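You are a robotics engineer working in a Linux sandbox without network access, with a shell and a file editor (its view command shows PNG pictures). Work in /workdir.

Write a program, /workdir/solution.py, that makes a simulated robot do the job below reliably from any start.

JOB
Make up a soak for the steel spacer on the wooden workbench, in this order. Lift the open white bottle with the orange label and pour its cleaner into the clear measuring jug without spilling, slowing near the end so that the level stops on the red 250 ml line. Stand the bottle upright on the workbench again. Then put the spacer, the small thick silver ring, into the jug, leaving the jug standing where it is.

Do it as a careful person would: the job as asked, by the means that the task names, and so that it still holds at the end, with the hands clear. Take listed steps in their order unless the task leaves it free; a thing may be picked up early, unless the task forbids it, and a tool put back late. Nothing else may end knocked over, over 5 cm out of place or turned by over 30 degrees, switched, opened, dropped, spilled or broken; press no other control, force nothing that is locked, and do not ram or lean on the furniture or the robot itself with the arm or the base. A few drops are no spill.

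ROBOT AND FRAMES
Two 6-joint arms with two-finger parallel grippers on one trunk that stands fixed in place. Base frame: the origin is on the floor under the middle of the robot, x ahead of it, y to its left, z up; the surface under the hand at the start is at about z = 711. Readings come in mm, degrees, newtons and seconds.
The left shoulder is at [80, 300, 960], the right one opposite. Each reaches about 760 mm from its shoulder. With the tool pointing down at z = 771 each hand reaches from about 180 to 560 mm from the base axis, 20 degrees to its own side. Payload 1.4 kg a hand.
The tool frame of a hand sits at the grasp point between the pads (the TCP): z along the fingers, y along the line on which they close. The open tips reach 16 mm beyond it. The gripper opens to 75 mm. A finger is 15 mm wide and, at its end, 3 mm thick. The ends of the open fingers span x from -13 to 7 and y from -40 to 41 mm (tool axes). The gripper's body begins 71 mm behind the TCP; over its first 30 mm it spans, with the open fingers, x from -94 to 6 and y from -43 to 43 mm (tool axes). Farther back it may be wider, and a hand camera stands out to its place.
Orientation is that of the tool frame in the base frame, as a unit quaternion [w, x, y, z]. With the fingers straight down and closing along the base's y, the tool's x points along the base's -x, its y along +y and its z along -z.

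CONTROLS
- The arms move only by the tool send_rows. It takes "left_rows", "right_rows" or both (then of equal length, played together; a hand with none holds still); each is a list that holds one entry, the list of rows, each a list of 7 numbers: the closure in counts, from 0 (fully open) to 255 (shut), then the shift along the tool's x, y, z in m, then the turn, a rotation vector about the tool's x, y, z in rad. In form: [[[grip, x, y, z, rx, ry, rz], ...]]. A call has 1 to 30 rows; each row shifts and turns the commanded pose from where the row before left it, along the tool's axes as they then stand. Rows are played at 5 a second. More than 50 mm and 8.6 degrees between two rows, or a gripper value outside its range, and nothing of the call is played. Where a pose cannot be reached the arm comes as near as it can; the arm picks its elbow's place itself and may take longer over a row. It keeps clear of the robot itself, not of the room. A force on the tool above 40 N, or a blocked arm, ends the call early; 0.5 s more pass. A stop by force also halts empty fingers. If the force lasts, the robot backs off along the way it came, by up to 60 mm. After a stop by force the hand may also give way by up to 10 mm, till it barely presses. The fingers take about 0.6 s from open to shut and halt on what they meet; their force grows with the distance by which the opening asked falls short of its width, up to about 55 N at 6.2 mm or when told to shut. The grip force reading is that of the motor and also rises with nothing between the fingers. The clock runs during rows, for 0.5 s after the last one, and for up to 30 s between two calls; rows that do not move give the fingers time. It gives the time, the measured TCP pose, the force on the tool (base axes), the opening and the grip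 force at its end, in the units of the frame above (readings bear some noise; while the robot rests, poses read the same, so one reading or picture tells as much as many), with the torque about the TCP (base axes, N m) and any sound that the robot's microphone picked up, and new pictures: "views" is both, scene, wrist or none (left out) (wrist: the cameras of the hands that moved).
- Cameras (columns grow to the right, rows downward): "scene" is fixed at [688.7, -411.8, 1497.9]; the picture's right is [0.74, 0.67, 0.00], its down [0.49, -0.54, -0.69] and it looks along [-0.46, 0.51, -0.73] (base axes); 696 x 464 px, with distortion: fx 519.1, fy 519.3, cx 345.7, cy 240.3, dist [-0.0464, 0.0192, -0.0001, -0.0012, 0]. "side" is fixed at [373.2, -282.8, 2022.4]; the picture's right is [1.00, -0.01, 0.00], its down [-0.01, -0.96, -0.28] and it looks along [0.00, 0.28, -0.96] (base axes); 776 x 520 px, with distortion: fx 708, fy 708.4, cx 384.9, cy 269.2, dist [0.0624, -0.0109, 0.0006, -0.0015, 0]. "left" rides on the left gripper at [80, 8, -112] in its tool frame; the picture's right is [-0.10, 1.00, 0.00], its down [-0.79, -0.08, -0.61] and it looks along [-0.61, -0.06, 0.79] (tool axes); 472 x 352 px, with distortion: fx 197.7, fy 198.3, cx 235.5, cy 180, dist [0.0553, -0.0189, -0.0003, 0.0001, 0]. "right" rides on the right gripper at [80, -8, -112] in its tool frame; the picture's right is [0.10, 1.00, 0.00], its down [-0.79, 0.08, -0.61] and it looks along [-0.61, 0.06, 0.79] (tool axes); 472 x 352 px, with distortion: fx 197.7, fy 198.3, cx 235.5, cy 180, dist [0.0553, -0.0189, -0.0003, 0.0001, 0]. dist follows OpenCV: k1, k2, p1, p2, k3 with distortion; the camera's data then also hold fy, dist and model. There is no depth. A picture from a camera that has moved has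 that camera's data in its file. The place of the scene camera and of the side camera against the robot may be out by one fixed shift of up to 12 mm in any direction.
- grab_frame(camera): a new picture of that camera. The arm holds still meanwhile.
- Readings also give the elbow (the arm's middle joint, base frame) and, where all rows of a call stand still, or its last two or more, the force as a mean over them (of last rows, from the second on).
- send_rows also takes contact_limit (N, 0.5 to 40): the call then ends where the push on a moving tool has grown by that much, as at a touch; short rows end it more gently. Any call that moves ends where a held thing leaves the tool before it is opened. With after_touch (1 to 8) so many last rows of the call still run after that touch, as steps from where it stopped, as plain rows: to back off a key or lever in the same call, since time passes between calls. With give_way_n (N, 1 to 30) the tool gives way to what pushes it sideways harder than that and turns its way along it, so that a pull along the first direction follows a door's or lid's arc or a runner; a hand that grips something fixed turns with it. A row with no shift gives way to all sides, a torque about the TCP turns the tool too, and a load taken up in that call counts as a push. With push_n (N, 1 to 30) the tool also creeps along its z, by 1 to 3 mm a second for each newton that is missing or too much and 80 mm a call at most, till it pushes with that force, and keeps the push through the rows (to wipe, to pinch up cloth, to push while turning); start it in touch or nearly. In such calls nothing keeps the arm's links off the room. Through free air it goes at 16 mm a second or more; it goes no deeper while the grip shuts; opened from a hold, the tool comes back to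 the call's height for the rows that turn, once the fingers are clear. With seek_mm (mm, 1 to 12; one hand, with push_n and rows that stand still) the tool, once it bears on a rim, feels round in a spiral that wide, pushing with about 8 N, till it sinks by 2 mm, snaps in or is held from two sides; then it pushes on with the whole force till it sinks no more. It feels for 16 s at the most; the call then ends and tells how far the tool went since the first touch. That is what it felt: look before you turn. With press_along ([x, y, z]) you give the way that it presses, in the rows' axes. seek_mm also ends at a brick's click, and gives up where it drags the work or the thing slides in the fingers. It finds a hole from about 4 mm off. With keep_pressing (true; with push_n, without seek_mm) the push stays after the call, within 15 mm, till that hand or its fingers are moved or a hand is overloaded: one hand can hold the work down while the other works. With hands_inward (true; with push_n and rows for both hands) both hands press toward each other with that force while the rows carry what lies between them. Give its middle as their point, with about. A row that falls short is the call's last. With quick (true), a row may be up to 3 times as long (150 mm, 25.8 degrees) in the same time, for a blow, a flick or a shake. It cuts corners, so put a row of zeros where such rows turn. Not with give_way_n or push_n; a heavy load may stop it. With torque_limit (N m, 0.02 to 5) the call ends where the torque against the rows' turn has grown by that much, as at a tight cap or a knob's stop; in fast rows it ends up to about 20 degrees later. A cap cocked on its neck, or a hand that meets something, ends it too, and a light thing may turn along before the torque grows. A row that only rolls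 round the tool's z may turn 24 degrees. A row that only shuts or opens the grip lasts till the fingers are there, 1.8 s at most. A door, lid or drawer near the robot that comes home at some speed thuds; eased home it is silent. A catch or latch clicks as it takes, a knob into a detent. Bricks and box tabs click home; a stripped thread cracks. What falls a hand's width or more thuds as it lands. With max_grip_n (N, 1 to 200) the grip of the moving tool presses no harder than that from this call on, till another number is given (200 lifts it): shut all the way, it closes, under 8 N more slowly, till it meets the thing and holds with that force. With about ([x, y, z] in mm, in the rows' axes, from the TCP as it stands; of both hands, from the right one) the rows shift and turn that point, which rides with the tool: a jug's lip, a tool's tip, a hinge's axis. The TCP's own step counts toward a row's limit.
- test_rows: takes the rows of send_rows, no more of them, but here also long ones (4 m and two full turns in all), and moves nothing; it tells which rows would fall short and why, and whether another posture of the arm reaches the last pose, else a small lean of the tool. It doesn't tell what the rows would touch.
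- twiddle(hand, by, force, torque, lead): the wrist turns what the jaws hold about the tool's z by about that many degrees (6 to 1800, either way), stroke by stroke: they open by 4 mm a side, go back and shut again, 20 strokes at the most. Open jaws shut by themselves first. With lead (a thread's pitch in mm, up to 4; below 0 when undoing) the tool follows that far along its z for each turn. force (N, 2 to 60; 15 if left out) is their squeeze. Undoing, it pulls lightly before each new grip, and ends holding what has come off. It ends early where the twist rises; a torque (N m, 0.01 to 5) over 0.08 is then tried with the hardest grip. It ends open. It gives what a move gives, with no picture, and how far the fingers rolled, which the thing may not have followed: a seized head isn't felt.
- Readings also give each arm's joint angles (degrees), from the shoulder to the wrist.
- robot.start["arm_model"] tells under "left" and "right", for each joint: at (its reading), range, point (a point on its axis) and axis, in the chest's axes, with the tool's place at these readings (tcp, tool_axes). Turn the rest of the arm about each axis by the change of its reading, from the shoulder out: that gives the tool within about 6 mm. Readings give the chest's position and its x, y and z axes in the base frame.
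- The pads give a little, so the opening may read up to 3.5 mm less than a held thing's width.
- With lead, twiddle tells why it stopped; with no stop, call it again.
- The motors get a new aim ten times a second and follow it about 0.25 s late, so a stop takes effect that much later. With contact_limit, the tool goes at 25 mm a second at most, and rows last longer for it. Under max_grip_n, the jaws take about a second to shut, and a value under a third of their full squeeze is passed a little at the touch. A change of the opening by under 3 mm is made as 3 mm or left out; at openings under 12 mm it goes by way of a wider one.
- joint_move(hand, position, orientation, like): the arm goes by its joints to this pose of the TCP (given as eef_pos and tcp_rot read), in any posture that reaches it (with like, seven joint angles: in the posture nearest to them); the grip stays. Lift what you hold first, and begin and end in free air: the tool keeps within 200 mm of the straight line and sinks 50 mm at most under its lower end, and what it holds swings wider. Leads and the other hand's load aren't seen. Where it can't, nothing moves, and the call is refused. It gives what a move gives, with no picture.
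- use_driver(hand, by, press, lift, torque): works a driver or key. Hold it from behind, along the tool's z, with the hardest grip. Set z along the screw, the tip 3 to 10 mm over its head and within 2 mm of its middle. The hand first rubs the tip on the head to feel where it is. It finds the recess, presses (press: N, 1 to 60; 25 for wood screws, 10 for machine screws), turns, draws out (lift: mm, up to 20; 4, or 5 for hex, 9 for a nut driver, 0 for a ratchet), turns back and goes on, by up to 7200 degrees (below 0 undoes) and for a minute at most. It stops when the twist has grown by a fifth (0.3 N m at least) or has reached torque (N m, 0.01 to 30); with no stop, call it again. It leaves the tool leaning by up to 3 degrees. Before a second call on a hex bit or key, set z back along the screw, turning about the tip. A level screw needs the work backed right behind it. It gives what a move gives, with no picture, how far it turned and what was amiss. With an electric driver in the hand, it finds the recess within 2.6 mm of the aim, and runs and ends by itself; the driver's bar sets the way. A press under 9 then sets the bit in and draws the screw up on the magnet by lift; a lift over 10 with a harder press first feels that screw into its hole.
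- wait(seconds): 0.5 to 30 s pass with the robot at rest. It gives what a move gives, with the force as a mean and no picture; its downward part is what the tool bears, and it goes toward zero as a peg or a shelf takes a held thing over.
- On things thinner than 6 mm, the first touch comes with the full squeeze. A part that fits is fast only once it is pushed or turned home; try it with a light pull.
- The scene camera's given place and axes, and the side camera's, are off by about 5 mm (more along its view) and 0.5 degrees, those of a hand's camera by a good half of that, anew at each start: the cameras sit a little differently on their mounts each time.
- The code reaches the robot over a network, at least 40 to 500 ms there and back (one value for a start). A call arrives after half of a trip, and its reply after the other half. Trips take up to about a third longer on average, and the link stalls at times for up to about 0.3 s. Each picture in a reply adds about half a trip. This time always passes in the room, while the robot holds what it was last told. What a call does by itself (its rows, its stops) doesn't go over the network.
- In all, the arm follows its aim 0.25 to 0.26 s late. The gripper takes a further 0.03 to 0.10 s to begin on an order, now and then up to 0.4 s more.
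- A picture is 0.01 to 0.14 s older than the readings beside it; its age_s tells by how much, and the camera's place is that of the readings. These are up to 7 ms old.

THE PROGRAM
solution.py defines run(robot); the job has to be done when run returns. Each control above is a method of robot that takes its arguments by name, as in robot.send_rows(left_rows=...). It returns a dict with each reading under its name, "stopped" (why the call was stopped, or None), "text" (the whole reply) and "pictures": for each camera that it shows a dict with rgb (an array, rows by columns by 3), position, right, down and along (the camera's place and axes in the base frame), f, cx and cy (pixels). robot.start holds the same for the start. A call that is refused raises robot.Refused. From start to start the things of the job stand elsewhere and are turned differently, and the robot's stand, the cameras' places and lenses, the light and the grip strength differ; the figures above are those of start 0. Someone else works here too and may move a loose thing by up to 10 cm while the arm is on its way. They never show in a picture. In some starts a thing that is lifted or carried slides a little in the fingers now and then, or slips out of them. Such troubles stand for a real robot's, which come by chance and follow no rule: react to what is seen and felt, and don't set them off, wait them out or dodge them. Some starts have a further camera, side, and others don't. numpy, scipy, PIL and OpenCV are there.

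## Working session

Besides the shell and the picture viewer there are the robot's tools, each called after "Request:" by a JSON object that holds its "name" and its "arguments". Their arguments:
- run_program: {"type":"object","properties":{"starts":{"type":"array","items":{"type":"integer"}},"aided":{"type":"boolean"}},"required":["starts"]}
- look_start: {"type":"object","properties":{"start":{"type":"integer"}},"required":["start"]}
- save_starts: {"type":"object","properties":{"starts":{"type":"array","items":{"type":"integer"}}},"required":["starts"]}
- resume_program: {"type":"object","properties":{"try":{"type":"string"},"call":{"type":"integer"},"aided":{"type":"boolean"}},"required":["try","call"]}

Start 0 reads:
clock: 0.0
left_eef_pos: [398.3, 301.4, 884.6]
left_tcp_rot: [0.003, 0.003, 1.0, 0.004]
left_contact_force: [0.0, 0.1, 0.8]
left_torque: [0.0, -0.01, 0.0]
left_grip_width: 75.0
left_grasp_force: 0.0
left_joint angles: [0.0, 26.7, 0.0, 93.3, 59.6, 90.5, -0.3]
left_elbow: [199.2, 300.0, 1196.0]
right_eef_pos: [396.7, -299.7, 884.4]
right_tcp_rot: [-0.001, -0.004, 1.0, -0.003]
right_contact_force: [-1.0, -0.6, -0.5]
right_torque: [-0.03, -0.01, -0.03]
right_grip_width: 75.0
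right_grasp_force: 0.1
right_joint angles: [0.2, 26.8, 0.0, 93.3, 60.0, 90.3, -0.3]
right_elbow: [199.1, -298.9, 1196.0]
chest position: [-0.1, 0.0, 960.1]
chest axes: [[1.0, 0.0, 0.0], [0.0, 1.0, 0.0], [0.0, 0.0, 1.0]]
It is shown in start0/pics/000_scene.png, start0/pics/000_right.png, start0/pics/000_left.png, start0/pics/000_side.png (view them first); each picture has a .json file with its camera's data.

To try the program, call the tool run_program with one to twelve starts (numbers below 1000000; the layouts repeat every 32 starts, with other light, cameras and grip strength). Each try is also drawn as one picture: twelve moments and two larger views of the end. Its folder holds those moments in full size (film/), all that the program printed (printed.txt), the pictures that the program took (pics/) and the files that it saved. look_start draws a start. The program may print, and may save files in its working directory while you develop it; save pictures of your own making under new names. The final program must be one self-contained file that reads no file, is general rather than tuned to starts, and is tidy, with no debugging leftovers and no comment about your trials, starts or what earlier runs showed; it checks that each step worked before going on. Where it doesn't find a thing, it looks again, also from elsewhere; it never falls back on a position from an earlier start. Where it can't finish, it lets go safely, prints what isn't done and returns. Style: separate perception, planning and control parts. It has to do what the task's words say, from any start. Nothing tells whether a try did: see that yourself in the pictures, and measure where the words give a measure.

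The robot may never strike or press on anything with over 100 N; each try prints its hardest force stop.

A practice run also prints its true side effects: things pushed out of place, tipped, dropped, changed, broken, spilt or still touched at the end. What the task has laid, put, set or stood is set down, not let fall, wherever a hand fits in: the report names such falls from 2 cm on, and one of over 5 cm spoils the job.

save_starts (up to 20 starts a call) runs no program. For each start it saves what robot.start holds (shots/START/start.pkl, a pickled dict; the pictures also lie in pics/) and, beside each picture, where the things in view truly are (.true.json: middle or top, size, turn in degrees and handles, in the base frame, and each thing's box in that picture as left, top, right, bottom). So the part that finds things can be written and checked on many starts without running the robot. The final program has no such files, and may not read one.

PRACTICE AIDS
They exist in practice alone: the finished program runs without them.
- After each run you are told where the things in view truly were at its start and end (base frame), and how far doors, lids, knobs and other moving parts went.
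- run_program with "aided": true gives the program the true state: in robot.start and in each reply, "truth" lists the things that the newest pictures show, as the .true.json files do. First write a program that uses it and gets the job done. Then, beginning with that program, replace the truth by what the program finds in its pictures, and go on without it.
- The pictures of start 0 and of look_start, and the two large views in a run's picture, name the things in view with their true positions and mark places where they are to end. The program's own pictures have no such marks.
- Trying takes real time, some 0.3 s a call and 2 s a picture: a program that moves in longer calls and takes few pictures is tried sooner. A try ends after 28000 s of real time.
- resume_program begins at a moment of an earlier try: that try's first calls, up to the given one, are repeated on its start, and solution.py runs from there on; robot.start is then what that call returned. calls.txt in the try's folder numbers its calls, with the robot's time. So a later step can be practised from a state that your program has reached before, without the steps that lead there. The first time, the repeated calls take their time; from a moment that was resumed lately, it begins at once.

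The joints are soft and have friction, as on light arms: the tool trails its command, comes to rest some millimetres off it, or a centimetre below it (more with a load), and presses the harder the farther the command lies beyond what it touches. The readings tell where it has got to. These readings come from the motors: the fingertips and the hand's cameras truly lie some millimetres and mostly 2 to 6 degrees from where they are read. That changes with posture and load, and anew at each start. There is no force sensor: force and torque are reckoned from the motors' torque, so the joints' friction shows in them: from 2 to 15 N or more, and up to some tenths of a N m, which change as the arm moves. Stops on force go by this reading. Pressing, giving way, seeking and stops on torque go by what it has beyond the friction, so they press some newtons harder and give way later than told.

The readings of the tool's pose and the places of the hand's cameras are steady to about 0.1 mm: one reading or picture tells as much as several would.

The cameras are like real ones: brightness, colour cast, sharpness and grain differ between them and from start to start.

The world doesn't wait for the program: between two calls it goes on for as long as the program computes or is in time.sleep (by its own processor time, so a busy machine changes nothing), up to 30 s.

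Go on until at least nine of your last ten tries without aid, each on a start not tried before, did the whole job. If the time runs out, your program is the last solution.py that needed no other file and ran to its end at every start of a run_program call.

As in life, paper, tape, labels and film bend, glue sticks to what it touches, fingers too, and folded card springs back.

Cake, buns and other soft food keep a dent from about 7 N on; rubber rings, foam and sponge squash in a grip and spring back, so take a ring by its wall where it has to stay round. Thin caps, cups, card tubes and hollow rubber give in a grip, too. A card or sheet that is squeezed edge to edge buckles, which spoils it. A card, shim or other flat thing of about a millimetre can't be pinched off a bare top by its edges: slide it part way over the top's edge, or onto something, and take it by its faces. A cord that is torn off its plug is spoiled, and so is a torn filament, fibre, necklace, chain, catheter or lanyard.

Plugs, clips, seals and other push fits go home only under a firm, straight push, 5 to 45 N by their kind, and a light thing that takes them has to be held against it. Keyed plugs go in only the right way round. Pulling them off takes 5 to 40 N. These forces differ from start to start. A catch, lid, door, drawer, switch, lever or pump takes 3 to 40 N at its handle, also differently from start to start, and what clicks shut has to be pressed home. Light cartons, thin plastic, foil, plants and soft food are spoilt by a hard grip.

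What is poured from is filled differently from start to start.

```bash
cd /workdir; ls -laR . | head -50; cat start0/pics/*.json; nproc; free -g; python3 -c "import cv2, scipy, numpy; print(cv2.__version__, scipy.__version__, numpy.__version__)"; pip list 2>/dev/null
```

```text
.:
total 16
drwxr-xr-x  4 agent agent 4096 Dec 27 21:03 .
drwxr-xr-x 22 root  root  4096 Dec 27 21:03 ..
drwxr-xr-x  2 agent agent 4096 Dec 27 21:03 pics
drwxr-xr-x  3 agent agent 4096 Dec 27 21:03 start0

./pics:
total 8
drwxr-xr-x 2 agent agent 4096 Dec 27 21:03 .
drwxr-xr-x 4 agent agent 4096 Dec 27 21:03 ..

./start0:
total 12
drwxr-xr-x 3 agent agent 4096 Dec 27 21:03 .
drwxr-xr-x 4 agent agent 4096 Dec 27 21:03 ..
drwxr-xr-x 2 agent agent 4096 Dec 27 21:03 pics

./start0/pics:
total 1492
drwxr-xr-x 2 agent agent   4096 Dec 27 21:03 .
drwxr-xr-x 3 agent agent   4096 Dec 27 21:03 ..
-rw-r--r-- 1 agent agent    274 Jan  1  1970 000_left.json
-rw-r--r-- 1 agent agent 247790 Jan  1  1970 000_left.png
-rw-r--r-- 1 agent agent    274 Jan  1  1970 000_right.json
-rw-r--r-- 1 agent agent 235799 Jan  1  1970 000_right.png
-rw-r--r-- 1 agent agent    275 Jan  1  1970 000_scene.json
-rw-r--r-- 1 agent agent 521251 Jan  1  1970 000_scene.png
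-rw-r--r-- 1 agent agent    272 Jan  1  1970 000_side.json
-rw-r--r-- 1 agent agent 491120 Jan  1  1970 000_side.png
{"position": [317.3, 308.2, 996.5], "right": [0.1009, 0.9949, 0.0079], "down": [0.7834, -0.0843, 0.6159], "along": [0.6133, -0.056, -0.7878], "f": 197.7, "cx": 235.5, "cy": 180.0, "fy": 198.3, "dist": [0.0553, -0.0189, -0.0003, 0.0001, 0], "model": "radial", "age_s": 0.052}{"position": [317.5, -307.0, 995.6], "right": [-0.1068, 0.9943, -0.0055], "down": [0.7879, 0.088, 0.6095], "along": [0.6065, 0.0607, -0.7928], "f": 197.7, "cx": 235.5, "cy": 180.0, "fy": 198.3, "dist": [0.0553, -0.0189, -0.0003, 0.0001, 0], "model": "radial", "age_s": 0.04}{"position": [688.7, -411.8, 1497.9], "right": [0.7396, 0.6731, 0.0], "down": [0.4884, -0.5367, -0.688], "along": [-0.4631, 0.5089, -0.7257], "f": 519.1, "cx": 345.7, "cy": 240.3, "fy": 519.3, "dist": [-0.0464, 0.0192, -0.0001, -0.0012, 0], "model": "radial", "age_s": 0.051}{"position": [373.2, -282.8, 2022.4], "right": [1.0, -0.0087, 0.0], "down": [-0.0084, -0.9612, -0.2758], "along": [0.0024, 0.2758, -0.9612], "f": 708.0, "cx": 384.9, "cy": 269.2, "fy": 708.4, "dist": [0.0624, -0.0109, 0.0006, -0.0015, 0], "model": "radial", "age_s": 0.04}2
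               total        used        free      shared  buff/cache   available
Mem:               3           0           3           0           0           3
Swap:              0           0           0
4.12.0 1.16.1 2.3.5
```

View /workdir/start0/pics/000_scene.png

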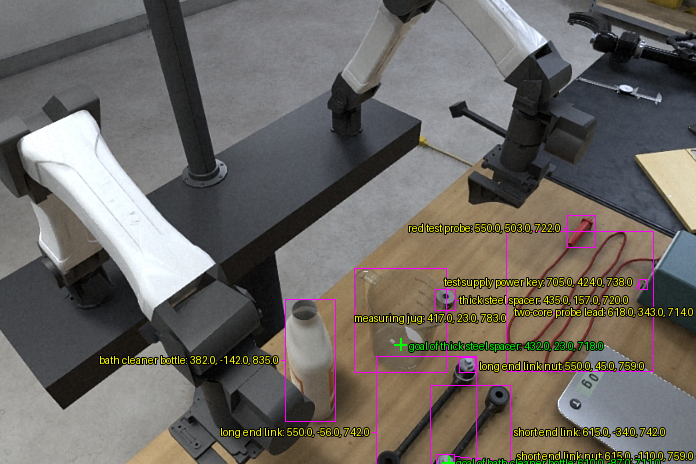

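View /workdir/start0/pics/000_side.png

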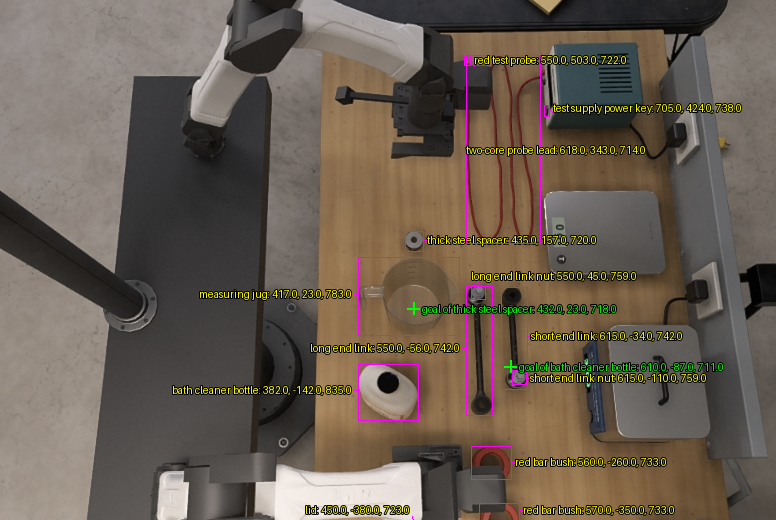

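View /workdir/start0/pics/000_left.png

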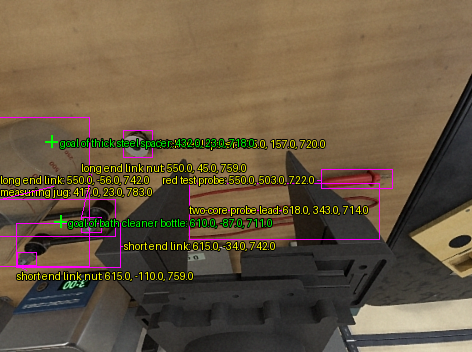

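View /workdir/start0/pics/000_right.png

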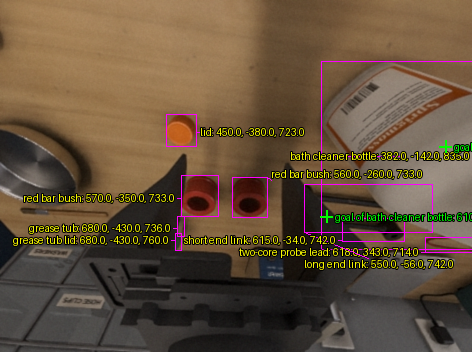

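Request:
{"name": "save_starts", "arguments": {"starts": [0,1,2,3,4,5,6,7,8,9,10,11,12,13,14,15,16,17,18,19]}}

```text
shots/0: start.pkl, pics/000_scene.true.json, pics/000_right.true.json, pics/000_left.true.json, pics/000_side.true.json
shots/1: start.pkl, pics/000_scene.true.json, pics/000_right.true.json, pics/000_left.true.json, pics/000_side.true.json
shots/2: start.pkl, pics/000_scene.true.json, pics/000_right.true.json, pics/000_left.true.json, pics/000_side.true.json
shots/3: start.pkl, pics/000_scene.true.json, pics/000_right.true.json, pics/000_left.true.json, pics/000_side.true.json
shots/4: start.pkl, pics/000_scene.true.json, pics/000_right.true.json, pics/000_left.true.json, pics/000_side.true.json
shots/5: start.pkl, pics/000_scene.true.json, pics/000_right.true.json, pics/000_left.true.json, pics/000_side.true.json
shots/6: start.pkl, pics/000_scene.true.json, pics/000_right.true.json, pics/000_left.true.json, pics/000_side.true.json
shots/7: start.pkl, pics/000_scene.true.json, pics/000_right.true.json, pics/000_left.true.json, pics/000_side.true.json
shots/8: start.pkl, pics/000_scene.true.json, pics/000_right.true.json, pics/000_left.true.json, pics/000_side.true.json
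shots/9: start.pkl, pics/000_scene.true.json, pics/000_right.true.json, pics/000_left.true.json, pics/000_side.true.json
shots/10: start.pkl, pics/000_scene.true.json, pics/000_right.true.json, pics/000_left.true.json, pics/000_side.true.json
shots/11: start.pkl, pics/000_scene.true.json, pics/000_right.true.json, pics/000_left.true.json, pics/000_side.true.json
shots/12: start.pkl, pics/000_scene.true.json, pics/000_right.true.json, pics/000_left.true.json, pics/000_side.true.json
shots/13: start.pkl, pics/000_scene.true.json, pics/000_right.true.json, pics/000_left.true.json, pics/000_side.true.json
shots/14: start.pkl, pics/000_scene.true.json, pics/000_right.true.json, pics/000_left.true.json, pics/000_side.true.json
shots/15: start.pkl, pics/000_scene.true.json, pics/000_right.true.json, pics/000_left.true.json, pics/000_side.true.json
shots/16: start.pkl, pics/000_scene.true.json, pics/000_right.true.json, pics/000_left.true.json, pics/000_side.true.json
shots/17: start.pkl, pics/000_scene.true.json, pics/000_right.true.json, pics/000_left.true.json, pics/000_side.true.json
shots/18: start.pkl, pics/000_scene.true.json, pics/000_right.true.json, pics/000_left.true.json, pics/000_side.true.json
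shots/19: start.pkl, pics/000_scene.true.json, pics/000_right.true.json, pics/000_left.true.json, pics/000_side.true.json
```

```bash
cd /workdir; ls shots/0/pics shots/1/pics; cat shots/0/pics/000_side.true.json; echo; python3 -c "
import pickle
s=pickle.load(open('shots/0/start.pkl','rb'))
for k,v in s.items():
    if k=='pictures':
        for c,p in v.items(): print(c,{a:(b if a!='rgb' else b.shape) for a,b in p.items()})
    else: print(k,v)
"
```

```text
shots/0/pics:
000_left.json
000_left.png
000_left.true.json
000_right.json
000_right.png
000_right.true.json
000_scene.json
000_scene.png
000_scene.true.json
000_side.json
000_side.png
000_side.true.json

shots/1/pics:
000_left.json
000_left.png
000_left.true.json
000_right.json
000_right.png
000_right.true.json
000_scene.json
000_scene.png
000_scene.true.json
000_side.json
000_side.png
000_side.true.json
{"time_s": 0.0, "things": [{"name": "bath cleaner bottle", "centre": [382.0, -142.0, 835.0], "size": [100.0, 62.0, 248.0], "yaw": 149.0, "tilt": 0, "foot_top_z": [711.0, 959.0], "box": [358, 364, 418, 420]}, {"name": "measuring jug", "centre": [417.0, 23.0, 783.0], "size": [173.0, 120.0, 145.0], "yaw": 179.0, "tilt": 0, "foot_top_z": [711.0, 856.0], "handles": [[337.0, 24.0, 791.0]], "box": [358, 257, 459, 335]}, {"name": "wooden workbench", "top": [610.0, -87.0, 711.0], "size": [1405.0, 700.0], "yaw": -90.0}, {"name": "thick steel spacer", "centre": [435.0, 157.0, 720.0], "size": [34.0, 34.0, 18.0], "yaw": -100.0, "tilt": 0, "foot_top_z": [711.0, 729.0], "box": [405, 231, 423, 251]}, {"name": "lid", "centre": [450.0, -380.0, 723.0], "size": [40.0, 40.0, 24.0], "yaw": -90.0, "tilt": 0, "foot_top_z": [711.0, 735.0], "box": [416, 537, 441, 540]}, {"name": "red bar bush", "centre": [560.0, -260.0, 733.0], "size": [62.0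, 62.0, 45.0], "yaw": -90.0, "tilt": 0, "foot_top_z": [711.0, 756.0], "box": [471, 446, 511, 479]}, {"name": "red bar bush", "centre": [570.0, -350.0, 733.0], "size": [62.0, 62.0, 45.0], "yaw": -90.0, "tilt": 0, "foot_top_z": [711.0, 756.0], "box": [479, 503, 519, 540]}, {"name": "two-core probe lead", "centre": [618.0, 343.0, 714.0], "corners": [[696.0, 500.0, 737.0], [615.0, 562.0, 714.0], [570.0, 162.0, 714.0], [655.0, 158.0, 714.0]], "top_z": 737.0, "box": [466, 55, 540, 243]}, {"name": "red test probe", "centre": [550.0, 503.0, 722.0], "size": [117.0, 24.0, 22.0], "yaw": 90.0, "tilt": 0, "foot_top_z": [711.0, 733.0], "box": [464, 55, 470, 65]}, {"name": "short end link nut", "centre": [615.0, -110.0, 759.0], "size": [21.0, 20.0, 11.0], "yaw": 90.0, "tilt": 0, "foot_top_z": [754.0, 765.0], "box": [512, 370, 526, 384]}, {"name": "long end link nut", "centre": [550.0, 45.0, 759.0], "size": [21.0, 20.0, 11.0], "yaw": -90.0, "tilt": 0, "foot_top_z": [754.0, 765.0], "box": [471, 286, 485, 299]}, {"name": "grease tub lid", "centre": [680.0, -430.0, 760.0], "size": [92.0, 91.0, 9.0], "yaw": -90.0, "tilt": 0, "foot_top_z": [755.0, 764.0]}, {"name": "long end link", "centre": [550.0, -56.0, 742.0], "size": [236.0, 34.0, 62.0], "yaw": -90.0, "tilt": 0, "foot_top_z": [711.0, 773.0], "box": [466, 286, 492, 415]}, {"name": "grease tub", "centre": [680.0, -430.0, 736.0], "size": [84.0, 82.0, 50.0], "yaw": -90.0, "tilt": 0, "foot_top_z": [711.0, 761.0]}, {"name": "test supply power key", "centre": [705.0, 424.0, 738.0], "handles": [[704.0, 424.0, 738.0]], "moves": "slides", "axis": [1.0, 0.0, 0.0], "now": -0.0, "shut_open": [0.0, 2.0], "box": [544, 105, 549, 116]}, {"name": "short end link", "centre": [615.0, -34.0, 742.0], "size": [186.0, 34.0, 62.0], "yaw": 90.0, "tilt": 0, "foot_top_z":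 [711.0, 773.0], "box": [501, 287, 527, 389]}]}
stopped None
text clock: 0.0
left_eef_pos: [398.3, 301.4, 884.6]
left_tcp_rot: [0.003, 0.003, 1.0, 0.004]
left_contact_force: [0.0, 0.1, 0.8]
left_torque: [0.0, -0.01, 0.0]
left_grip_width: 75.0
left_grasp_force: 0.0
left_joint angles: [0.0, 26.7, 0.0, 93.3, 59.6, 90.5, -0.3]
left_elbow: [199.2, 300.0, 1196.0]
right_eef_pos: [396.7, -299.7, 884.4]
right_tcp_rot: [-0.001, -0.004, 1.0, -0.003]
right_contact_force: [-1.0, -0.6, -0.5]
right_torque: [-0.03, -0.01, -0.03]
right_grip_width: 75.0
right_grasp_force: 0.1
right_joint angles: [0.2, 26.8, 0.0, 93.3, 60.0, 90.3, -0.3]
right_elbow: [199.1, -298.9, 1196.0]
chest position: [-0.1, 0.0, 960.1]
chest axes: [[1.0, 0.0, 0.0], [0.0, 1.0, 0.0], [0.0, 0.0, 1.0]]
clock 0.0
left_eef_pos [398.3, 301.4, 884.6]
left_tcp_rot [0.003, 0.003, 1.0, 0.004]
left_contact_force [0.0, 0.1, 0.8]
left_torque [0.0, -0.01, 0.0]
left_grip_width 75.0
left_grasp_force 0.0
left_joint angles [0.0, 26.7, 0.0, 93.3, 59.6, 90.5, -0.3]
left_elbow [199.2, 300.0, 1196.0]
right_eef_pos [396.7, -299.7, 884.4]
right_tcp_rot [-0.001, -0.004, 1.0, -0.003]
right_contact_force [-1.0, -0.6, -0.5]
right_torque [-0.03, -0.01, -0.03]
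right_grip_width 75.0
right_grasp_force 0.1
right_joint angles [0.2, 26.8, 0.0, 93.3, 60.0, 90.3, -0.3]
right_elbow [199.1, -298.9, 1196.0]
chest position [-0.1, 0.0, 960.1]
chest axes [[1.0, 0.0, 0.0], [0.0, 1.0, 0.0], [0.0, 0.0, 1.0]]
scene {'position': array([ 688.7, -411.8, 1497.9]), 'right': array([0.7396, 0.6731, 0.    ]), 'down': array([ 0.4884, -0.5367, -0.688 ]), 'along': array([-0.4631,  0.5089, -0.7257]), 'f': 519.1, 'cx': 345.7, 'cy': 240.3, 'fy': 519.3, 'dist': array([-0.0464,  0.0192, -0.0001, -0.0012,  0.    ]), 'model': 'radial', 'age_s': 0.051, 'rgb': (464, 696, 3)}
right {'position': array([ 317.5, -307. ,  995.6]), 'right': array([-0.1068,  0.9943, -0.0055]), 'down': array([0.7879, 0.088 , 0.6095]), 'along': array([ 0.6065,  0.0607, -0.7928]), 'f': 197.7, 'cx': 235.5, 'cy': 180.0, 'fy': 198.3, 'dist': array([ 0.0553, -0.0189, -0.0003,  0.0001,  0.    ]), 'model': 'radial', 'age_s': 0.04, 'rgb': (352, 472, 3)}
left {'position': array([317.3, 308.2, 996.5]), 'right': array([0.1009, 0.9949, 0.0079]), 'down': array([ 0.7834, -0.0843,  0.6159]), 'along': array([ 0.6133, -0.056 , -0.7878]), 'f': 197.7, 'cx': 235.5, 'cy': 180.0, 'fy': 198.3, 'dist': array([ 0.0553, -0.0189, -0.0003,  0.0001,  0.    ]), 'model': 'radial', 'age_s': 0.052, 'rgb': (352, 472, 3)}
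side {'position': array([ 373.2, -282.8, 2022.4]), 'right': array([ 1.    , -0.0087,  0.    ]), 'down': array([-0.0084, -0.9612, -0.2758]), 'along': array([ 0.0024,  0.2758, -0.9612]), 'f': 708.0, 'cx': 384.9, 'cy': 269.2, 'fy': 708.4, 'dist': array([ 0.0624, -0.0109,  0.0006, -0.0015,  0.    ]), 'model': 'radial', 'age_s': 0.04, 'rgb': (520, 776, 3)}
arm_model {'left': {'at': [0.04, 26.71, 0.0, 93.29, 59.64, 90.46, -0.25], 'range': [[-148.0, 173.0], [-88.0, 118.0], [0.0, 0.0], [2.0, 175.0], [-88.0, 88.0], [2.0, 178.0], [-118.0, 118.0]], 'point': [[60.0, 300.0, -40.9], [80.0, 300.0, 0.0], [80.0, 300.0, 0.0], [198.7, 299.9, 235.8], [440.8, 299.7, 165.3], [480.8, 299.7, 91.5], [441.5, 300.0, 56.0]], 'axis': [[0.0, 0.0, -1.0], [0.0007, 1.0, 0.0], [0.0, 0.0, 0.0], [0.0007, 1.0, 0.0], [0.0007, 1.0, 0.0], [1.0, -0.0007, 0.0062], [-0.0063, -0.008, 0.9999]], 'slides': [False, False, False, False, False, False, False], 'tcp': [398.3, 301.3, -75.3], 'tool_axes': [[-1.0, 0.0051, -0.0062], [0.0051, 1.0, 0.008], [0.0063, 0.008, -0.9999]]}, 'right': {'at': [0.21, 26.83, 0.0, 93.28, 60.0, 90.29, -0.25], 'range': [[-148.0, 173.0], [-88.0, 118.0], [0.0, 0.0], [2.0, 175.0], [-88.0, 88.0], [2.0, 178.0], [-118.0, 118.0]], 'point': [[60.0, -300.0, -40.9], [80.0, -299.9, 0.0], [80.0, -299.9, 0.0], [199.2, -299.5, 235.6], [441.2, -298.6, 164.6], [480.6, -298.5, 90.5], [441.0, -298.8, 55.3]], 'axis': [[0.0, 0.0, 1.0], [-0.0036, 1.0, 0.0], [0.0, 0.0, 0.0], [-0.0036, 1.0, 0.0], [-0.0036, 1.0, 0.0], [-1.0, -0.0036, 0.002], [-0.0019, -0.005, -1.0]], 'slides': [False, False, False, False, False, False, False], 'tcp': [396.7, -299.8, -75.6], 'tool_axes': [[-1.0, -0.008, 0.002], [-0.008, 1.0, -0.005], [-0.0019, -0.005, -1.0]]}}
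```

Request:
{"name": "save_starts", "arguments": {"starts": [20,21,22,23,24,25,26,27,28,29,30,31]}}

```text
shots/20: start.pkl, pics/000_scene.true.json, pics/000_right.true.json, pics/000_left.true.json, pics/000_side.true.json
shots/21: start.pkl, pics/000_scene.true.json, pics/000_right.true.json, pics/000_left.true.json, pics/000_side.true.json
shots/22: start.pkl, pics/000_scene.true.json, pics/000_right.true.json, pics/000_left.true.json, pics/000_side.true.json
shots/23: start.pkl, pics/000_scene.true.json, pics/000_right.true.json, pics/000_left.true.json, pics/000_side.true.json
shots/24: start.pkl, pics/000_scene.true.json, pics/000_right.true.json, pics/000_left.true.json, pics/000_side.true.json
shots/25: start.pkl, pics/000_scene.true.json, pics/000_right.true.json, pics/000_left.true.json, pics/000_side.true.json
shots/26: start.pkl, pics/000_scene.true.json, pics/000_right.true.json, pics/000_left.true.json, pics/000_side.true.json
shots/27: start.pkl, pics/000_scene.true.json, pics/000_right.true.json, pics/000_left.true.json, pics/000_side.true.json
shots/28: start.pkl, pics/000_scene.true.json, pics/000_right.true.json, pics/000_left.true.json, pics/000_side.true.json
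shots/29: start.pkl, pics/000_scene.true.json, pics/000_right.true.json, pics/000_left.true.json, pics/000_side.true.json
shots/30: start.pkl, pics/000_scene.true.json, pics/000_right.true.json, pics/000_left.true.json, pics/000_side.true.json
shots/31: start.pkl, pics/000_scene.true.json, pics/000_right.true.json, pics/000_left.true.json, pics/000_side.true.json
```

```bash
cd /workdir; mkdir -p dev v; cat > dev/common.py <<'E'
import pickle, json, glob, numpy as np, cv2
def load(s): return pickle.load(open(f'/workdir/shots/{s}/start.pkl','rb'))
def truth(s):
    T={}
    for f in sorted(glob.glob(f'/workdir/shots/{s}/pics/*.true.json')):
        for t in json.load(open(f))['things']:
            T.setdefault(t['name'],t)
    return T
def sheet(ims,cols,path,scale=1):
    h=max(i.shape[0] for i in ims); w=max(i.shape[1] for i in ims)
    rows=(len(ims)+cols-1)//cols
    S=np.zeros((rows*h,cols*w,3),np.uint8)
    for k,i in enumerate(ims):
        S[k//cols*h:k//cols*h+i.shape[0],k%cols*w:k%cols*w+i.shape[1]]=i
    if scale!=1: S=cv2.resize(S,None,fx=scale,fy=scale,interpolation=cv2.INTER_AREA if scale<1 else cv2.INTER_CUBIC)
    cv2.imwrite(path,S[:,:,::-1])
E
cd dev; python3 -c "
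from common import *
for s in range(32):
    S=load(s);T=truth(s)
    o=f'{s:2d} '+('side ' if 'side' in S['pictures'] else '     ')
    for n in ['bath cleaner bottle','measuring jug','thick steel spacer']:
        t=T.get(n)
        o+=f'| {t[\"centre\"]} {t[\"size\"]} {t[\"yaw\"]} ' if t else '| none '
    print(o,T['wooden workbench']['top'],T['wooden workbench']['yaw'])
for s in range(32):
    S=load(s);T=truth(s)
    print(s,S['left_eef_pos'],S['right_eef_pos'],S['chest position'],[(c,p['position'].round().tolist(),p['rgb'].shape[:2],p['f']) for c,p in S['pictures'].items() if c in('scene','side')],S['pictures']['left']['f'],S['pictures']['left']['rgb'].shape)
"
```

```text
 0 side | [382.0, -142.0, 835.0] [100.0, 62.0, 248.0] 149.0 | [417.0, 23.0, 783.0] [173.0, 120.0, 145.0] 179.0 | [435.0, 157.0, 720.0] [34.0, 34.0, 18.0] -100.0  [610.0, -87.0, 711.0] -90.0
 1 side | [345.0, -172.0, 835.0] [100.0, 62.0, 248.0] 132.0 | [429.0, 64.0, 783.0] [173.0, 120.0, 145.0] -72.0 | [548.0, 218.0, 720.0] [34.0, 34.0, 18.0] -32.0  [660.0, -87.0, 711.0] -90.0
 2 side | [434.0, -171.0, 835.0] [100.0, 62.0, 248.0] -30.0 | [500.0, 44.0, 783.0] [173.0, 120.0, 145.0] 96.0 | [368.0, 201.0, 720.0] [34.0, 34.0, 18.0] -40.0  [660.0, -87.0, 711.0] -90.0
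 3 side | [373.0, -251.0, 835.0] [100.0, 62.0, 248.0] -70.0 | [499.0, -67.0, 783.0] [173.0, 120.0, 145.0] -84.0 | [518.0, 134.0, 720.0] [34.0, 34.0, 18.0] 75.0  [660.0, -87.0, 711.0] -90.0
 4 side | [407.0, -195.0, 835.0] [100.0, 62.0, 248.0] -136.0 | [462.0, 96.0, 783.0] [173.0, 120.0, 145.0] -68.0 | [481.0, 318.0, 720.0] [34.0, 34.0, 18.0] -97.0  [660.0, -87.0, 711.0] -90.0
 5 side | [471.0, -285.0, 835.0] [100.0, 62.0, 248.0] 173.0 | [505.0, 28.0, 783.0] [173.0, 120.0, 145.0] 148.0 | [466.0, 252.0, 720.0] [34.0, 34.0, 18.0] -171.0  [710.0, -87.0, 711.0] -90.0
 6 side | [456.0, -252.0, 835.0] [100.0, 62.0, 248.0] -130.0 | [520.0, 43.0, 783.0] [173.0, 120.0, 145.0] 70.0 | [573.0, 332.0, 720.0] [34.0, 34.0, 18.0] 80.0  [710.0, -37.0, 711.0] -90.0
 7 side | [414.0, -273.0, 835.0] [100.0, 62.0, 248.0] 147.0 | [435.0, 44.0, 783.0] [173.0, 120.0, 145.0] -105.0 | [393.0, 198.0, 720.0] [34.0, 34.0, 18.0] -124.0  [660.0, -87.0, 711.0] -90.0
 8 side | [461.0, -157.0, 835.0] [100.0, 62.0, 248.0] 138.0 | [526.0, 91.0, 783.0] [173.0, 120.0, 145.0] 70.0 | [426.0, 237.0, 720.0] [34.0, 34.0, 18.0] 23.0  [710.0, -87.0, 711.0] -90.0
 9 side | [337.0, -278.0, 835.0] [100.0, 62.0, 248.0] -116.0 | [460.0, 33.0, 783.0] [173.0, 120.0, 145.0] -21.0 | [403.0, 172.0, 720.0] [34.0, 34.0, 18.0] 21.0  [660.0, -137.0, 711.0] -90.0
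10 side | [493.0, -81.0, 835.0] [100.0, 62.0, 248.0] -21.0 | [518.0, 79.0, 783.0] [173.0, 120.0, 145.0] 18.0 | [451.0, 305.0, 720.0] [34.0, 34.0, 18.0] -4.0  [710.0, -37.0, 711.0] -90.0
11 side | [380.0, -233.0, 835.0] [100.0, 62.0, 248.0] 38.0 | [411.0, -41.0, 783.0] [173.0, 120.0, 145.0] 106.0 | [390.0, 139.0, 720.0] [34.0, 34.0, 18.0] -16.0  [660.0, -87.0, 711.0] -90.0
12 side | [379.0, -146.0, 835.0] [100.0, 62.0, 248.0] -81.0 | [449.0, 21.0, 783.0] [173.0, 120.0, 145.0] 13.0 | [403.0, 176.0, 720.0] [34.0, 34.0, 18.0] 96.0  [710.0, -87.0, 711.0] -90.0
13 side | [372.0, -192.0, 835.0] [100.0, 62.0, 248.0] 102.0 | [380.0, 57.0, 783.0] [173.0, 120.0, 145.0] 163.0 | [337.0, 187.0, 720.0] [34.0, 34.0, 18.0] -179.0  [660.0, -37.0, 711.0] -90.0
14 side | [383.0, -254.0, 835.0] [100.0, 62.0, 248.0] 161.0 | [437.0, -89.0, 783.0] [173.0, 120.0, 145.0] 76.0 | [359.0, 84.0, 720.0] [34.0, 34.0, 18.0] 134.0  [660.0, -137.0, 711.0] -90.0
15 side | [389.0, -263.0, 835.0] [100.0, 62.0, 248.0] 115.0 | [456.0, -6.0, 783.0] [173.0, 120.0, 145.0] 63.0 | [482.0, 245.0, 720.0] [34.0, 34.0, 18.0] -75.0  [710.0, -87.0, 711.0] -90.0
16 side | [371.0, -299.0, 835.0] [100.0, 62.0, 248.0] 98.0 | [445.0, -47.0, 783.0] [173.0, 120.0, 145.0] -120.0 | [466.0, 312.0, 720.0] [34.0, 34.0, 18.0] 76.0  [660.0, -87.0, 711.0] -90.0
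17 side | [333.0, -195.0, 835.0] [100.0, 62.0, 248.0] -109.0 | [458.0, 8.0, 783.0] [173.0, 120.0, 145.0] 67.0 | [363.0, 190.0, 720.0] [34.0, 34.0, 18.0] 70.0  [660.0, -87.0, 711.0] -90.0
18 side | [488.0, -232.0, 835.0] [100.0, 62.0, 248.0] -33.0 | [527.0, 47.0, 783.0] [173.0, 120.0, 145.0] 78.0 | [589.0, 306.0, 720.0] [34.0, 34.0, 18.0] -141.0  [710.0, -87.0, 711.0] -90.0
19 side | [406.0, -146.0, 835.0] [100.0, 62.0, 248.0] 150.0 | [499.0, 15.0, 783.0] [173.0, 120.0, 145.0] 16.0 | [536.0, 141.0, 720.0] [34.0, 34.0, 18.0] 108.0  [710.0, -87.0, 711.0] -90.0
20 side | [439.0, -302.0, 835.0] [100.0, 62.0, 248.0] -8.0 | [465.0, -13.0, 783.0] [173.0, 120.0, 145.0] 33.0 | [334.0, 126.0, 720.0] [34.0, 34.0, 18.0] -167.0  [660.0, -137.0, 711.0] -90.0
21 side | [410.0, -222.0, 835.0] [100.0, 62.0, 248.0] 113.0 | [490.0, 57.0, 783.0] [173.0, 120.0, 145.0] -18.0 | [530.0, 198.0, 720.0] [34.0, 34.0, 18.0] 45.0  [710.0, -137.0, 711.0] -90.0
22 side | [347.0, -182.0, 835.0] [100.0, 62.0, 248.0] 165.0 | [410.0, 120.0, 783.0] [173.0, 120.0, 145.0] -161.0 | [396.0, 248.0, 720.0] [34.0, 34.0, 18.0] 55.0  [660.0, -37.0, 711.0] -90.0
23 side | [381.0, -282.0, 835.0] [100.0, 62.0, 248.0] 170.0 | [419.0, 38.0, 783.0] [173.0, 120.0, 145.0] -4.0 | [394.0, 242.0, 720.0] [34.0, 34.0, 18.0] 29.0  [660.0, -87.0, 711.0] -90.0
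24 side | [392.0, -244.0, 835.0] [100.0, 62.0, 248.0] 156.0 | [500.0, -26.0, 783.0] [173.0, 120.0, 145.0] -15.0 | [557.0, 91.0, 720.0] [34.0, 34.0, 18.0] 96.0  [710.0, -137.0, 711.0] -90.0
25 side | [376.0, -216.0, 835.0] [100.0, 62.0, 248.0] 2.0 | [410.0, -58.0, 783.0] [173.0, 120.0, 145.0] 23.0 | [343.0, 273.0, 720.0] [34.0, 34.0, 18.0] 169.0  [660.0, -87.0, 711.0] -90.0
26 side | [377.0, -252.0, 835.0] [100.0, 62.0, 248.0] 51.0 | [433.0, -42.0, 783.0] [173.0, 120.0, 145.0] -111.0 | [468.0, 196.0, 720.0] [34.0, 34.0, 18.0] -156.0  [660.0, -137.0, 711.0] -90.0
27 side | [444.0, -280.0, 835.0] [100.0, 62.0, 248.0] -43.0 | [467.0, 17.0, 783.0] [173.0, 120.0, 145.0] -85.0 | [392.0, 230.0, 720.0] [34.0, 34.0, 18.0] 22.0  [660.0, -137.0, 711.0] -90.0
28 side | [432.0, -226.0, 835.0] [100.0, 62.0, 248.0] -138.0 | [470.0, 47.0, 783.0] [173.0, 120.0, 145.0] -88.0 | [513.0, 257.0, 720.0] [34.0, 34.0, 18.0] 60.0  [660.0, -87.0, 711.0] -90.0
29 side | [384.0, -252.0, 835.0] [100.0, 62.0, 248.0] -58.0 | [451.0, -29.0, 783.0] [173.0, 120.0, 145.0] -26.0 | [494.0, 248.0, 720.0] [34.0, 34.0, 18.0] -90.0  [660.0, -137.0, 711.0] -90.0
30 side | [400.0, -147.0, 835.0] [100.0, 62.0, 248.0] -148.0 | [495.0, 42.0, 783.0] [173.0, 120.0, 145.0] 97.0 | [530.0, 188.0, 720.0] [34.0, 34.0, 18.0] 83.0  [710.0, -87.0, 711.0] -90.0
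31 side | [464.0, -206.0, 835.0] [100.0, 62.0, 248.0] -39.0 | [507.0, 56.0, 783.0] [173.0, 120.0, 145.0] -179.0 | [535.0, 270.0, 720.0] [34.0, 34.0, 18.0] -95.0  [710.0, -137.0, 711.0] -90.0
0 [398.3, 301.4, 884.6] [396.7, -299.7, 884.4] [-0.1, 0.0, 960.1] [('scene', [689.0, -412.0, 1498.0], (464, 696), 519.1), ('side', [373.0, -283.0, 2022.0], (520, 776), 708.0)] 197.7 (352, 472, 3)
1 [395.6, 298.0, 890.4] [397.9, -299.5, 884.3] [-0.1, 0.1, 960.1] [('scene', [1071.0, -18.0, 1366.0], (464, 696), 513.3), ('side', [411.0, -135.0, 1754.0], (520, 776), 680.5)] 197.7 (352, 472, 3)
2 [398.0, 300.7, 885.6] [397.3, -302.9, 884.4] [-0.0, 0.0, 960.0] [('scene', [881.0, -93.0, 1548.0], (464, 696), 483.1), ('side', [498.0, -279.0, 2043.0], (520, 776), 708.0)] 197.7 (352, 472, 3)
3 [396.8, 302.5, 884.8] [498.3, -303.4, 874.3] [-0.2, -0.1, 960.0] [('scene', [785.0, 349.0, 1548.0], (464, 696), 541.1), ('side', [423.0, -174.0, 2087.0], (520, 776), 708.0)] 197.7 (352, 472, 3)
4 [399.0, 302.3, 885.5] [397.7, -302.3, 884.5] [-0.0, 0.1, 960.0] [('scene', [1104.0, -3.0, 1425.0], (464, 696), 556.8), ('side', [453.0, -170.0, 1776.0], (520, 776), 626.7)] 197.7 (352, 472, 3)
5 [398.8, 302.5, 885.5] [307.3, -298.3, 884.6] [-0.0, -0.1, 959.8] [('scene', [139.0, -489.0, 1522.0], (464, 696), 475.5), ('side', [569.0, -370.0, 2055.0], (520, 776), 708.0)] 197.7 (352, 472, 3)
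6 [397.5, 300.4, 885.5] [306.6, -302.6, 884.6] [0.1, 0.0, 959.9] [('scene', [858.0, 615.0, 1424.0], (464, 696), 461.4), ('side', [476.0, -243.0, 1772.0], (520, 776), 549.4)] 197.7 (352, 472, 3)
7 [399.3, 297.6, 884.7] [497.7, -296.4, 875.3] [-0.1, -0.0, 960.0] [('scene', [906.0, 155.0, 1546.0], (464, 696), 538.4), ('side', [364.0, -214.0, 2084.0], (520, 776), 708.0)] 197.7 (352, 472, 3)
8 [398.2, 303.1, 885.3] [397.6, -302.7, 884.4] [-0.1, 0.0, 960.0] [('scene', [298.0, -439.0, 1598.0], (464, 696), 469.8), ('side', [475.0, -147.0, 2089.0], (520, 776), 708.0)] 197.7 (352, 472, 3)
9 [397.8, 302.7, 887.3] [399.9, -301.2, 886.0] [0.0, -0.2, 960.1] [('scene', [1088.0, 381.0, 1798.0], (464, 696), 611.0), ('side', [349.0, -238.0, 1750.0], (520, 776), 574.0)] 197.7 (352, 472, 3)
10 [396.5, 303.2, 885.0] [396.6, -302.7, 884.2] [-0.1, 0.0, 960.0] [('scene', [710.0, 445.0, 1619.0], (464, 696), 546.4), ('side', [526.0, -154.0, 1770.0], (520, 776), 708.0)] 197.7 (352, 472, 3)
11 [397.1, 300.6, 884.9] [496.8, -299.4, 872.1] [0.1, -0.0, 960.1] [('scene', [970.0, 204.0, 1443.0], (464, 696), 536.1), ('side', [332.0, -200.0, 1710.0], (520, 776), 593.1)] 197.7 (352, 472, 3)
12 [397.4, 302.0, 885.1] [397.8, -301.5, 884.3] [0.0, -0.2, 960.1] [('scene', [724.0, 346.0, 1579.0], (464, 696), 604.2), ('side', [419.0, -96.0, 2078.0], (520, 776), 708.0)] 197.7 (352, 472, 3)
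13 [397.7, 300.7, 885.6] [397.9, -300.0, 884.4] [0.0, -0.1, 960.0] [('scene', [818.0, 337.0, 1497.0], (464, 696), 557.2), ('side', [406.0, -193.0, 1709.0], (520, 776), 667.5)] 197.7 (352, 472, 3)
14 [397.0, 299.5, 885.0] [498.1, -302.4, 876.5] [-0.1, 0.0, 960.1] [('scene', [1000.0, 92.0, 1416.0], (464, 696), 522.8), ('side', [416.0, -128.0, 2073.0], (520, 776), 635.1)] 197.7 (352, 472, 3)
15 [397.1, 299.7, 884.6] [495.9, -301.7, 874.8] [-0.2, 0.1, 960.1] [('scene', [962.0, 401.0, 1417.0], (464, 696), 511.7), ('side', [451.0, -230.0, 1748.0], (520, 776), 652.3)] 197.7 (352, 472, 3)
16 [397.5, 300.6, 884.4] [498.1, -299.3, 874.6] [-0.0, 0.0, 959.8] [('scene', [370.0, 959.0, 1677.0], (464, 696), 611.0), ('side', [608.0, -162.0, 1775.0], (520, 776), 619.4)] 197.7 (352, 472, 3)
17 [396.8, 303.0, 885.3] [398.1, -299.7, 884.4] [-0.2, 0.1, 959.8] [('scene', [734.0, 297.0, 1598.0], (464, 696), 602.6), ('side', [257.0, -164.0, 1725.0], (520, 776), 591.4)] 197.7 (352, 472, 3)
18 [398.2, 300.5, 884.0] [304.3, -299.8, 883.7] [0.1, 0.1, 960.1] [('scene', [235.0, -550.0, 1534.0], (464, 696), 598.6), ('side', [583.0, -269.0, 2111.0], (520, 776), 708.0)] 197.7 (352, 472, 3)
19 [396.8, 297.3, 885.4] [398.8, -299.3, 884.6] [-0.0, 0.0, 959.9] [('scene', [882.0, -232.0, 1523.0], (464, 696), 446.6), ('side', [335.0, -52.0, 2062.0], (520, 776), 708.0)] 197.7 (352, 472, 3)
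20 [397.1, 300.7, 884.8] [291.7, -568.7, 885.3] [-0.0, 0.1, 960.1] [('scene', [830.0, 390.0, 1511.0], (464, 696), 611.0), ('side', [437.0, -199.0, 1844.0], (520, 776), 588.5)] 197.7 (352, 472, 3)
21 [397.1, 297.7, 885.0] [496.3, -299.1, 871.7] [0.1, -0.1, 959.8] [('scene', [856.0, 542.0, 1363.0], (464, 696), 505.1), ('side', [397.0, -85.0, 2104.0], (520, 776), 668.4)] 197.7 (352, 472, 3)
22 [398.4, 297.0, 885.6] [398.1, -302.7, 884.5] [-0.0, -0.1, 960.0] [('scene', [894.0, -138.0, 1556.0], (464, 696), 466.2), ('side', [304.0, -167.0, 1739.0], (520, 776), 538.8)] 197.7 (352, 472, 3)
23 [396.3, 300.6, 884.9] [496.8, -302.3, 875.0] [-0.1, -0.2, 959.9] [('scene', [-111.0, -507.0, 1891.0], (464, 696), 611.0), ('side', [349.0, -144.0, 2123.0], (520, 776), 708.0)] 197.7 (352, 472, 3)
24 [397.8, 302.9, 884.7] [498.1, -300.3, 874.5] [-0.1, 0.1, 960.0] [('scene', [762.0, 368.0, 1586.0], (464, 696), 576.3), ('side', [326.0, -110.0, 2100.0], (520, 776), 655.6)] 197.7 (352, 472, 3)
25 [393.7, 299.3, 892.1] [398.3, -298.6, 882.6] [0.1, 0.1, 960.0] [('scene', [1166.0, 557.0, 1652.0], (464, 696), 611.0), ('side', [458.0, -167.0, 2134.0], (520, 776), 708.0)] 197.7 (352, 472, 3)
26 [398.0, 299.5, 885.1] [496.3, -300.0, 875.4] [0.1, 0.0, 960.1] [('scene', [829.0, -202.0, 1592.0], (464, 696), 457.1), ('side', [221.0, 117.0, 1723.0], (520, 776), 544.4)] 197.7 (352, 472, 3)
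27 [398.2, 303.7, 885.7] [306.2, -299.9, 884.1] [-0.1, -0.0, 960.0] [('scene', [578.0, -619.0, 1458.0], (464, 696), 521.0), ('side', [510.0, -179.0, 2096.0], (520, 776), 708.0)] 197.7 (352, 472, 3)
28 [397.6, 302.1, 885.8] [306.4, -300.2, 884.4] [0.0, -0.2, 959.9] [('scene', [897.0, 14.0, 1613.0], (464, 696), 518.2), ('side', [332.0, -214.0, 1734.0], (520, 776), 537.5)] 197.7 (352, 472, 3)
29 [396.0, 303.0, 884.8] [498.5, -299.8, 876.7] [0.2, -0.0, 960.0] [('scene', [1028.0, 72.0, 1450.0], (464, 696), 529.5), ('side', [412.0, -178.0, 1744.0], (520, 776), 624.8)] 197.7 (352, 472, 3)
30 [395.7, 299.4, 887.2] [397.0, -300.1, 884.5] [0.0, 0.0, 960.1] [('scene', [1168.0, 454.0, 1658.0], (464, 696), 611.0), ('side', [387.0, -206.0, 1695.0], (520, 776), 646.8)] 197.7 (352, 472, 3)
31 [397.4, 299.6, 886.5] [398.8, -303.2, 885.2] [-0.1, -0.1, 960.1] [('scene', [718.0, 511.0, 1538.0], (464, 696), 486.7), ('side', [587.0, -122.0, 2112.0], (520, 776), 708.0)] 197.7 (352, 472, 3)
```

```bash
cd /workdir/dev; python3 -c "
from common import *
for c in ['scene','side','left','right']:
  for b in range(0,32,8 if c in('scene','side') else 16):
    ims=[]
    for s in range(b,b+(8 if c in('scene','side') else 16)):
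        im=load(s)['pictures'][c]['rgb'].copy()
        cv2.putText(im,str(s),(5,25),0,0.8,(255,255,0),2); ims.append(im)
    sheet(ims,3 if c in('scene','side') else 4,f'../v/{c}_{b}.png')
"
```

```text
(no output)
```

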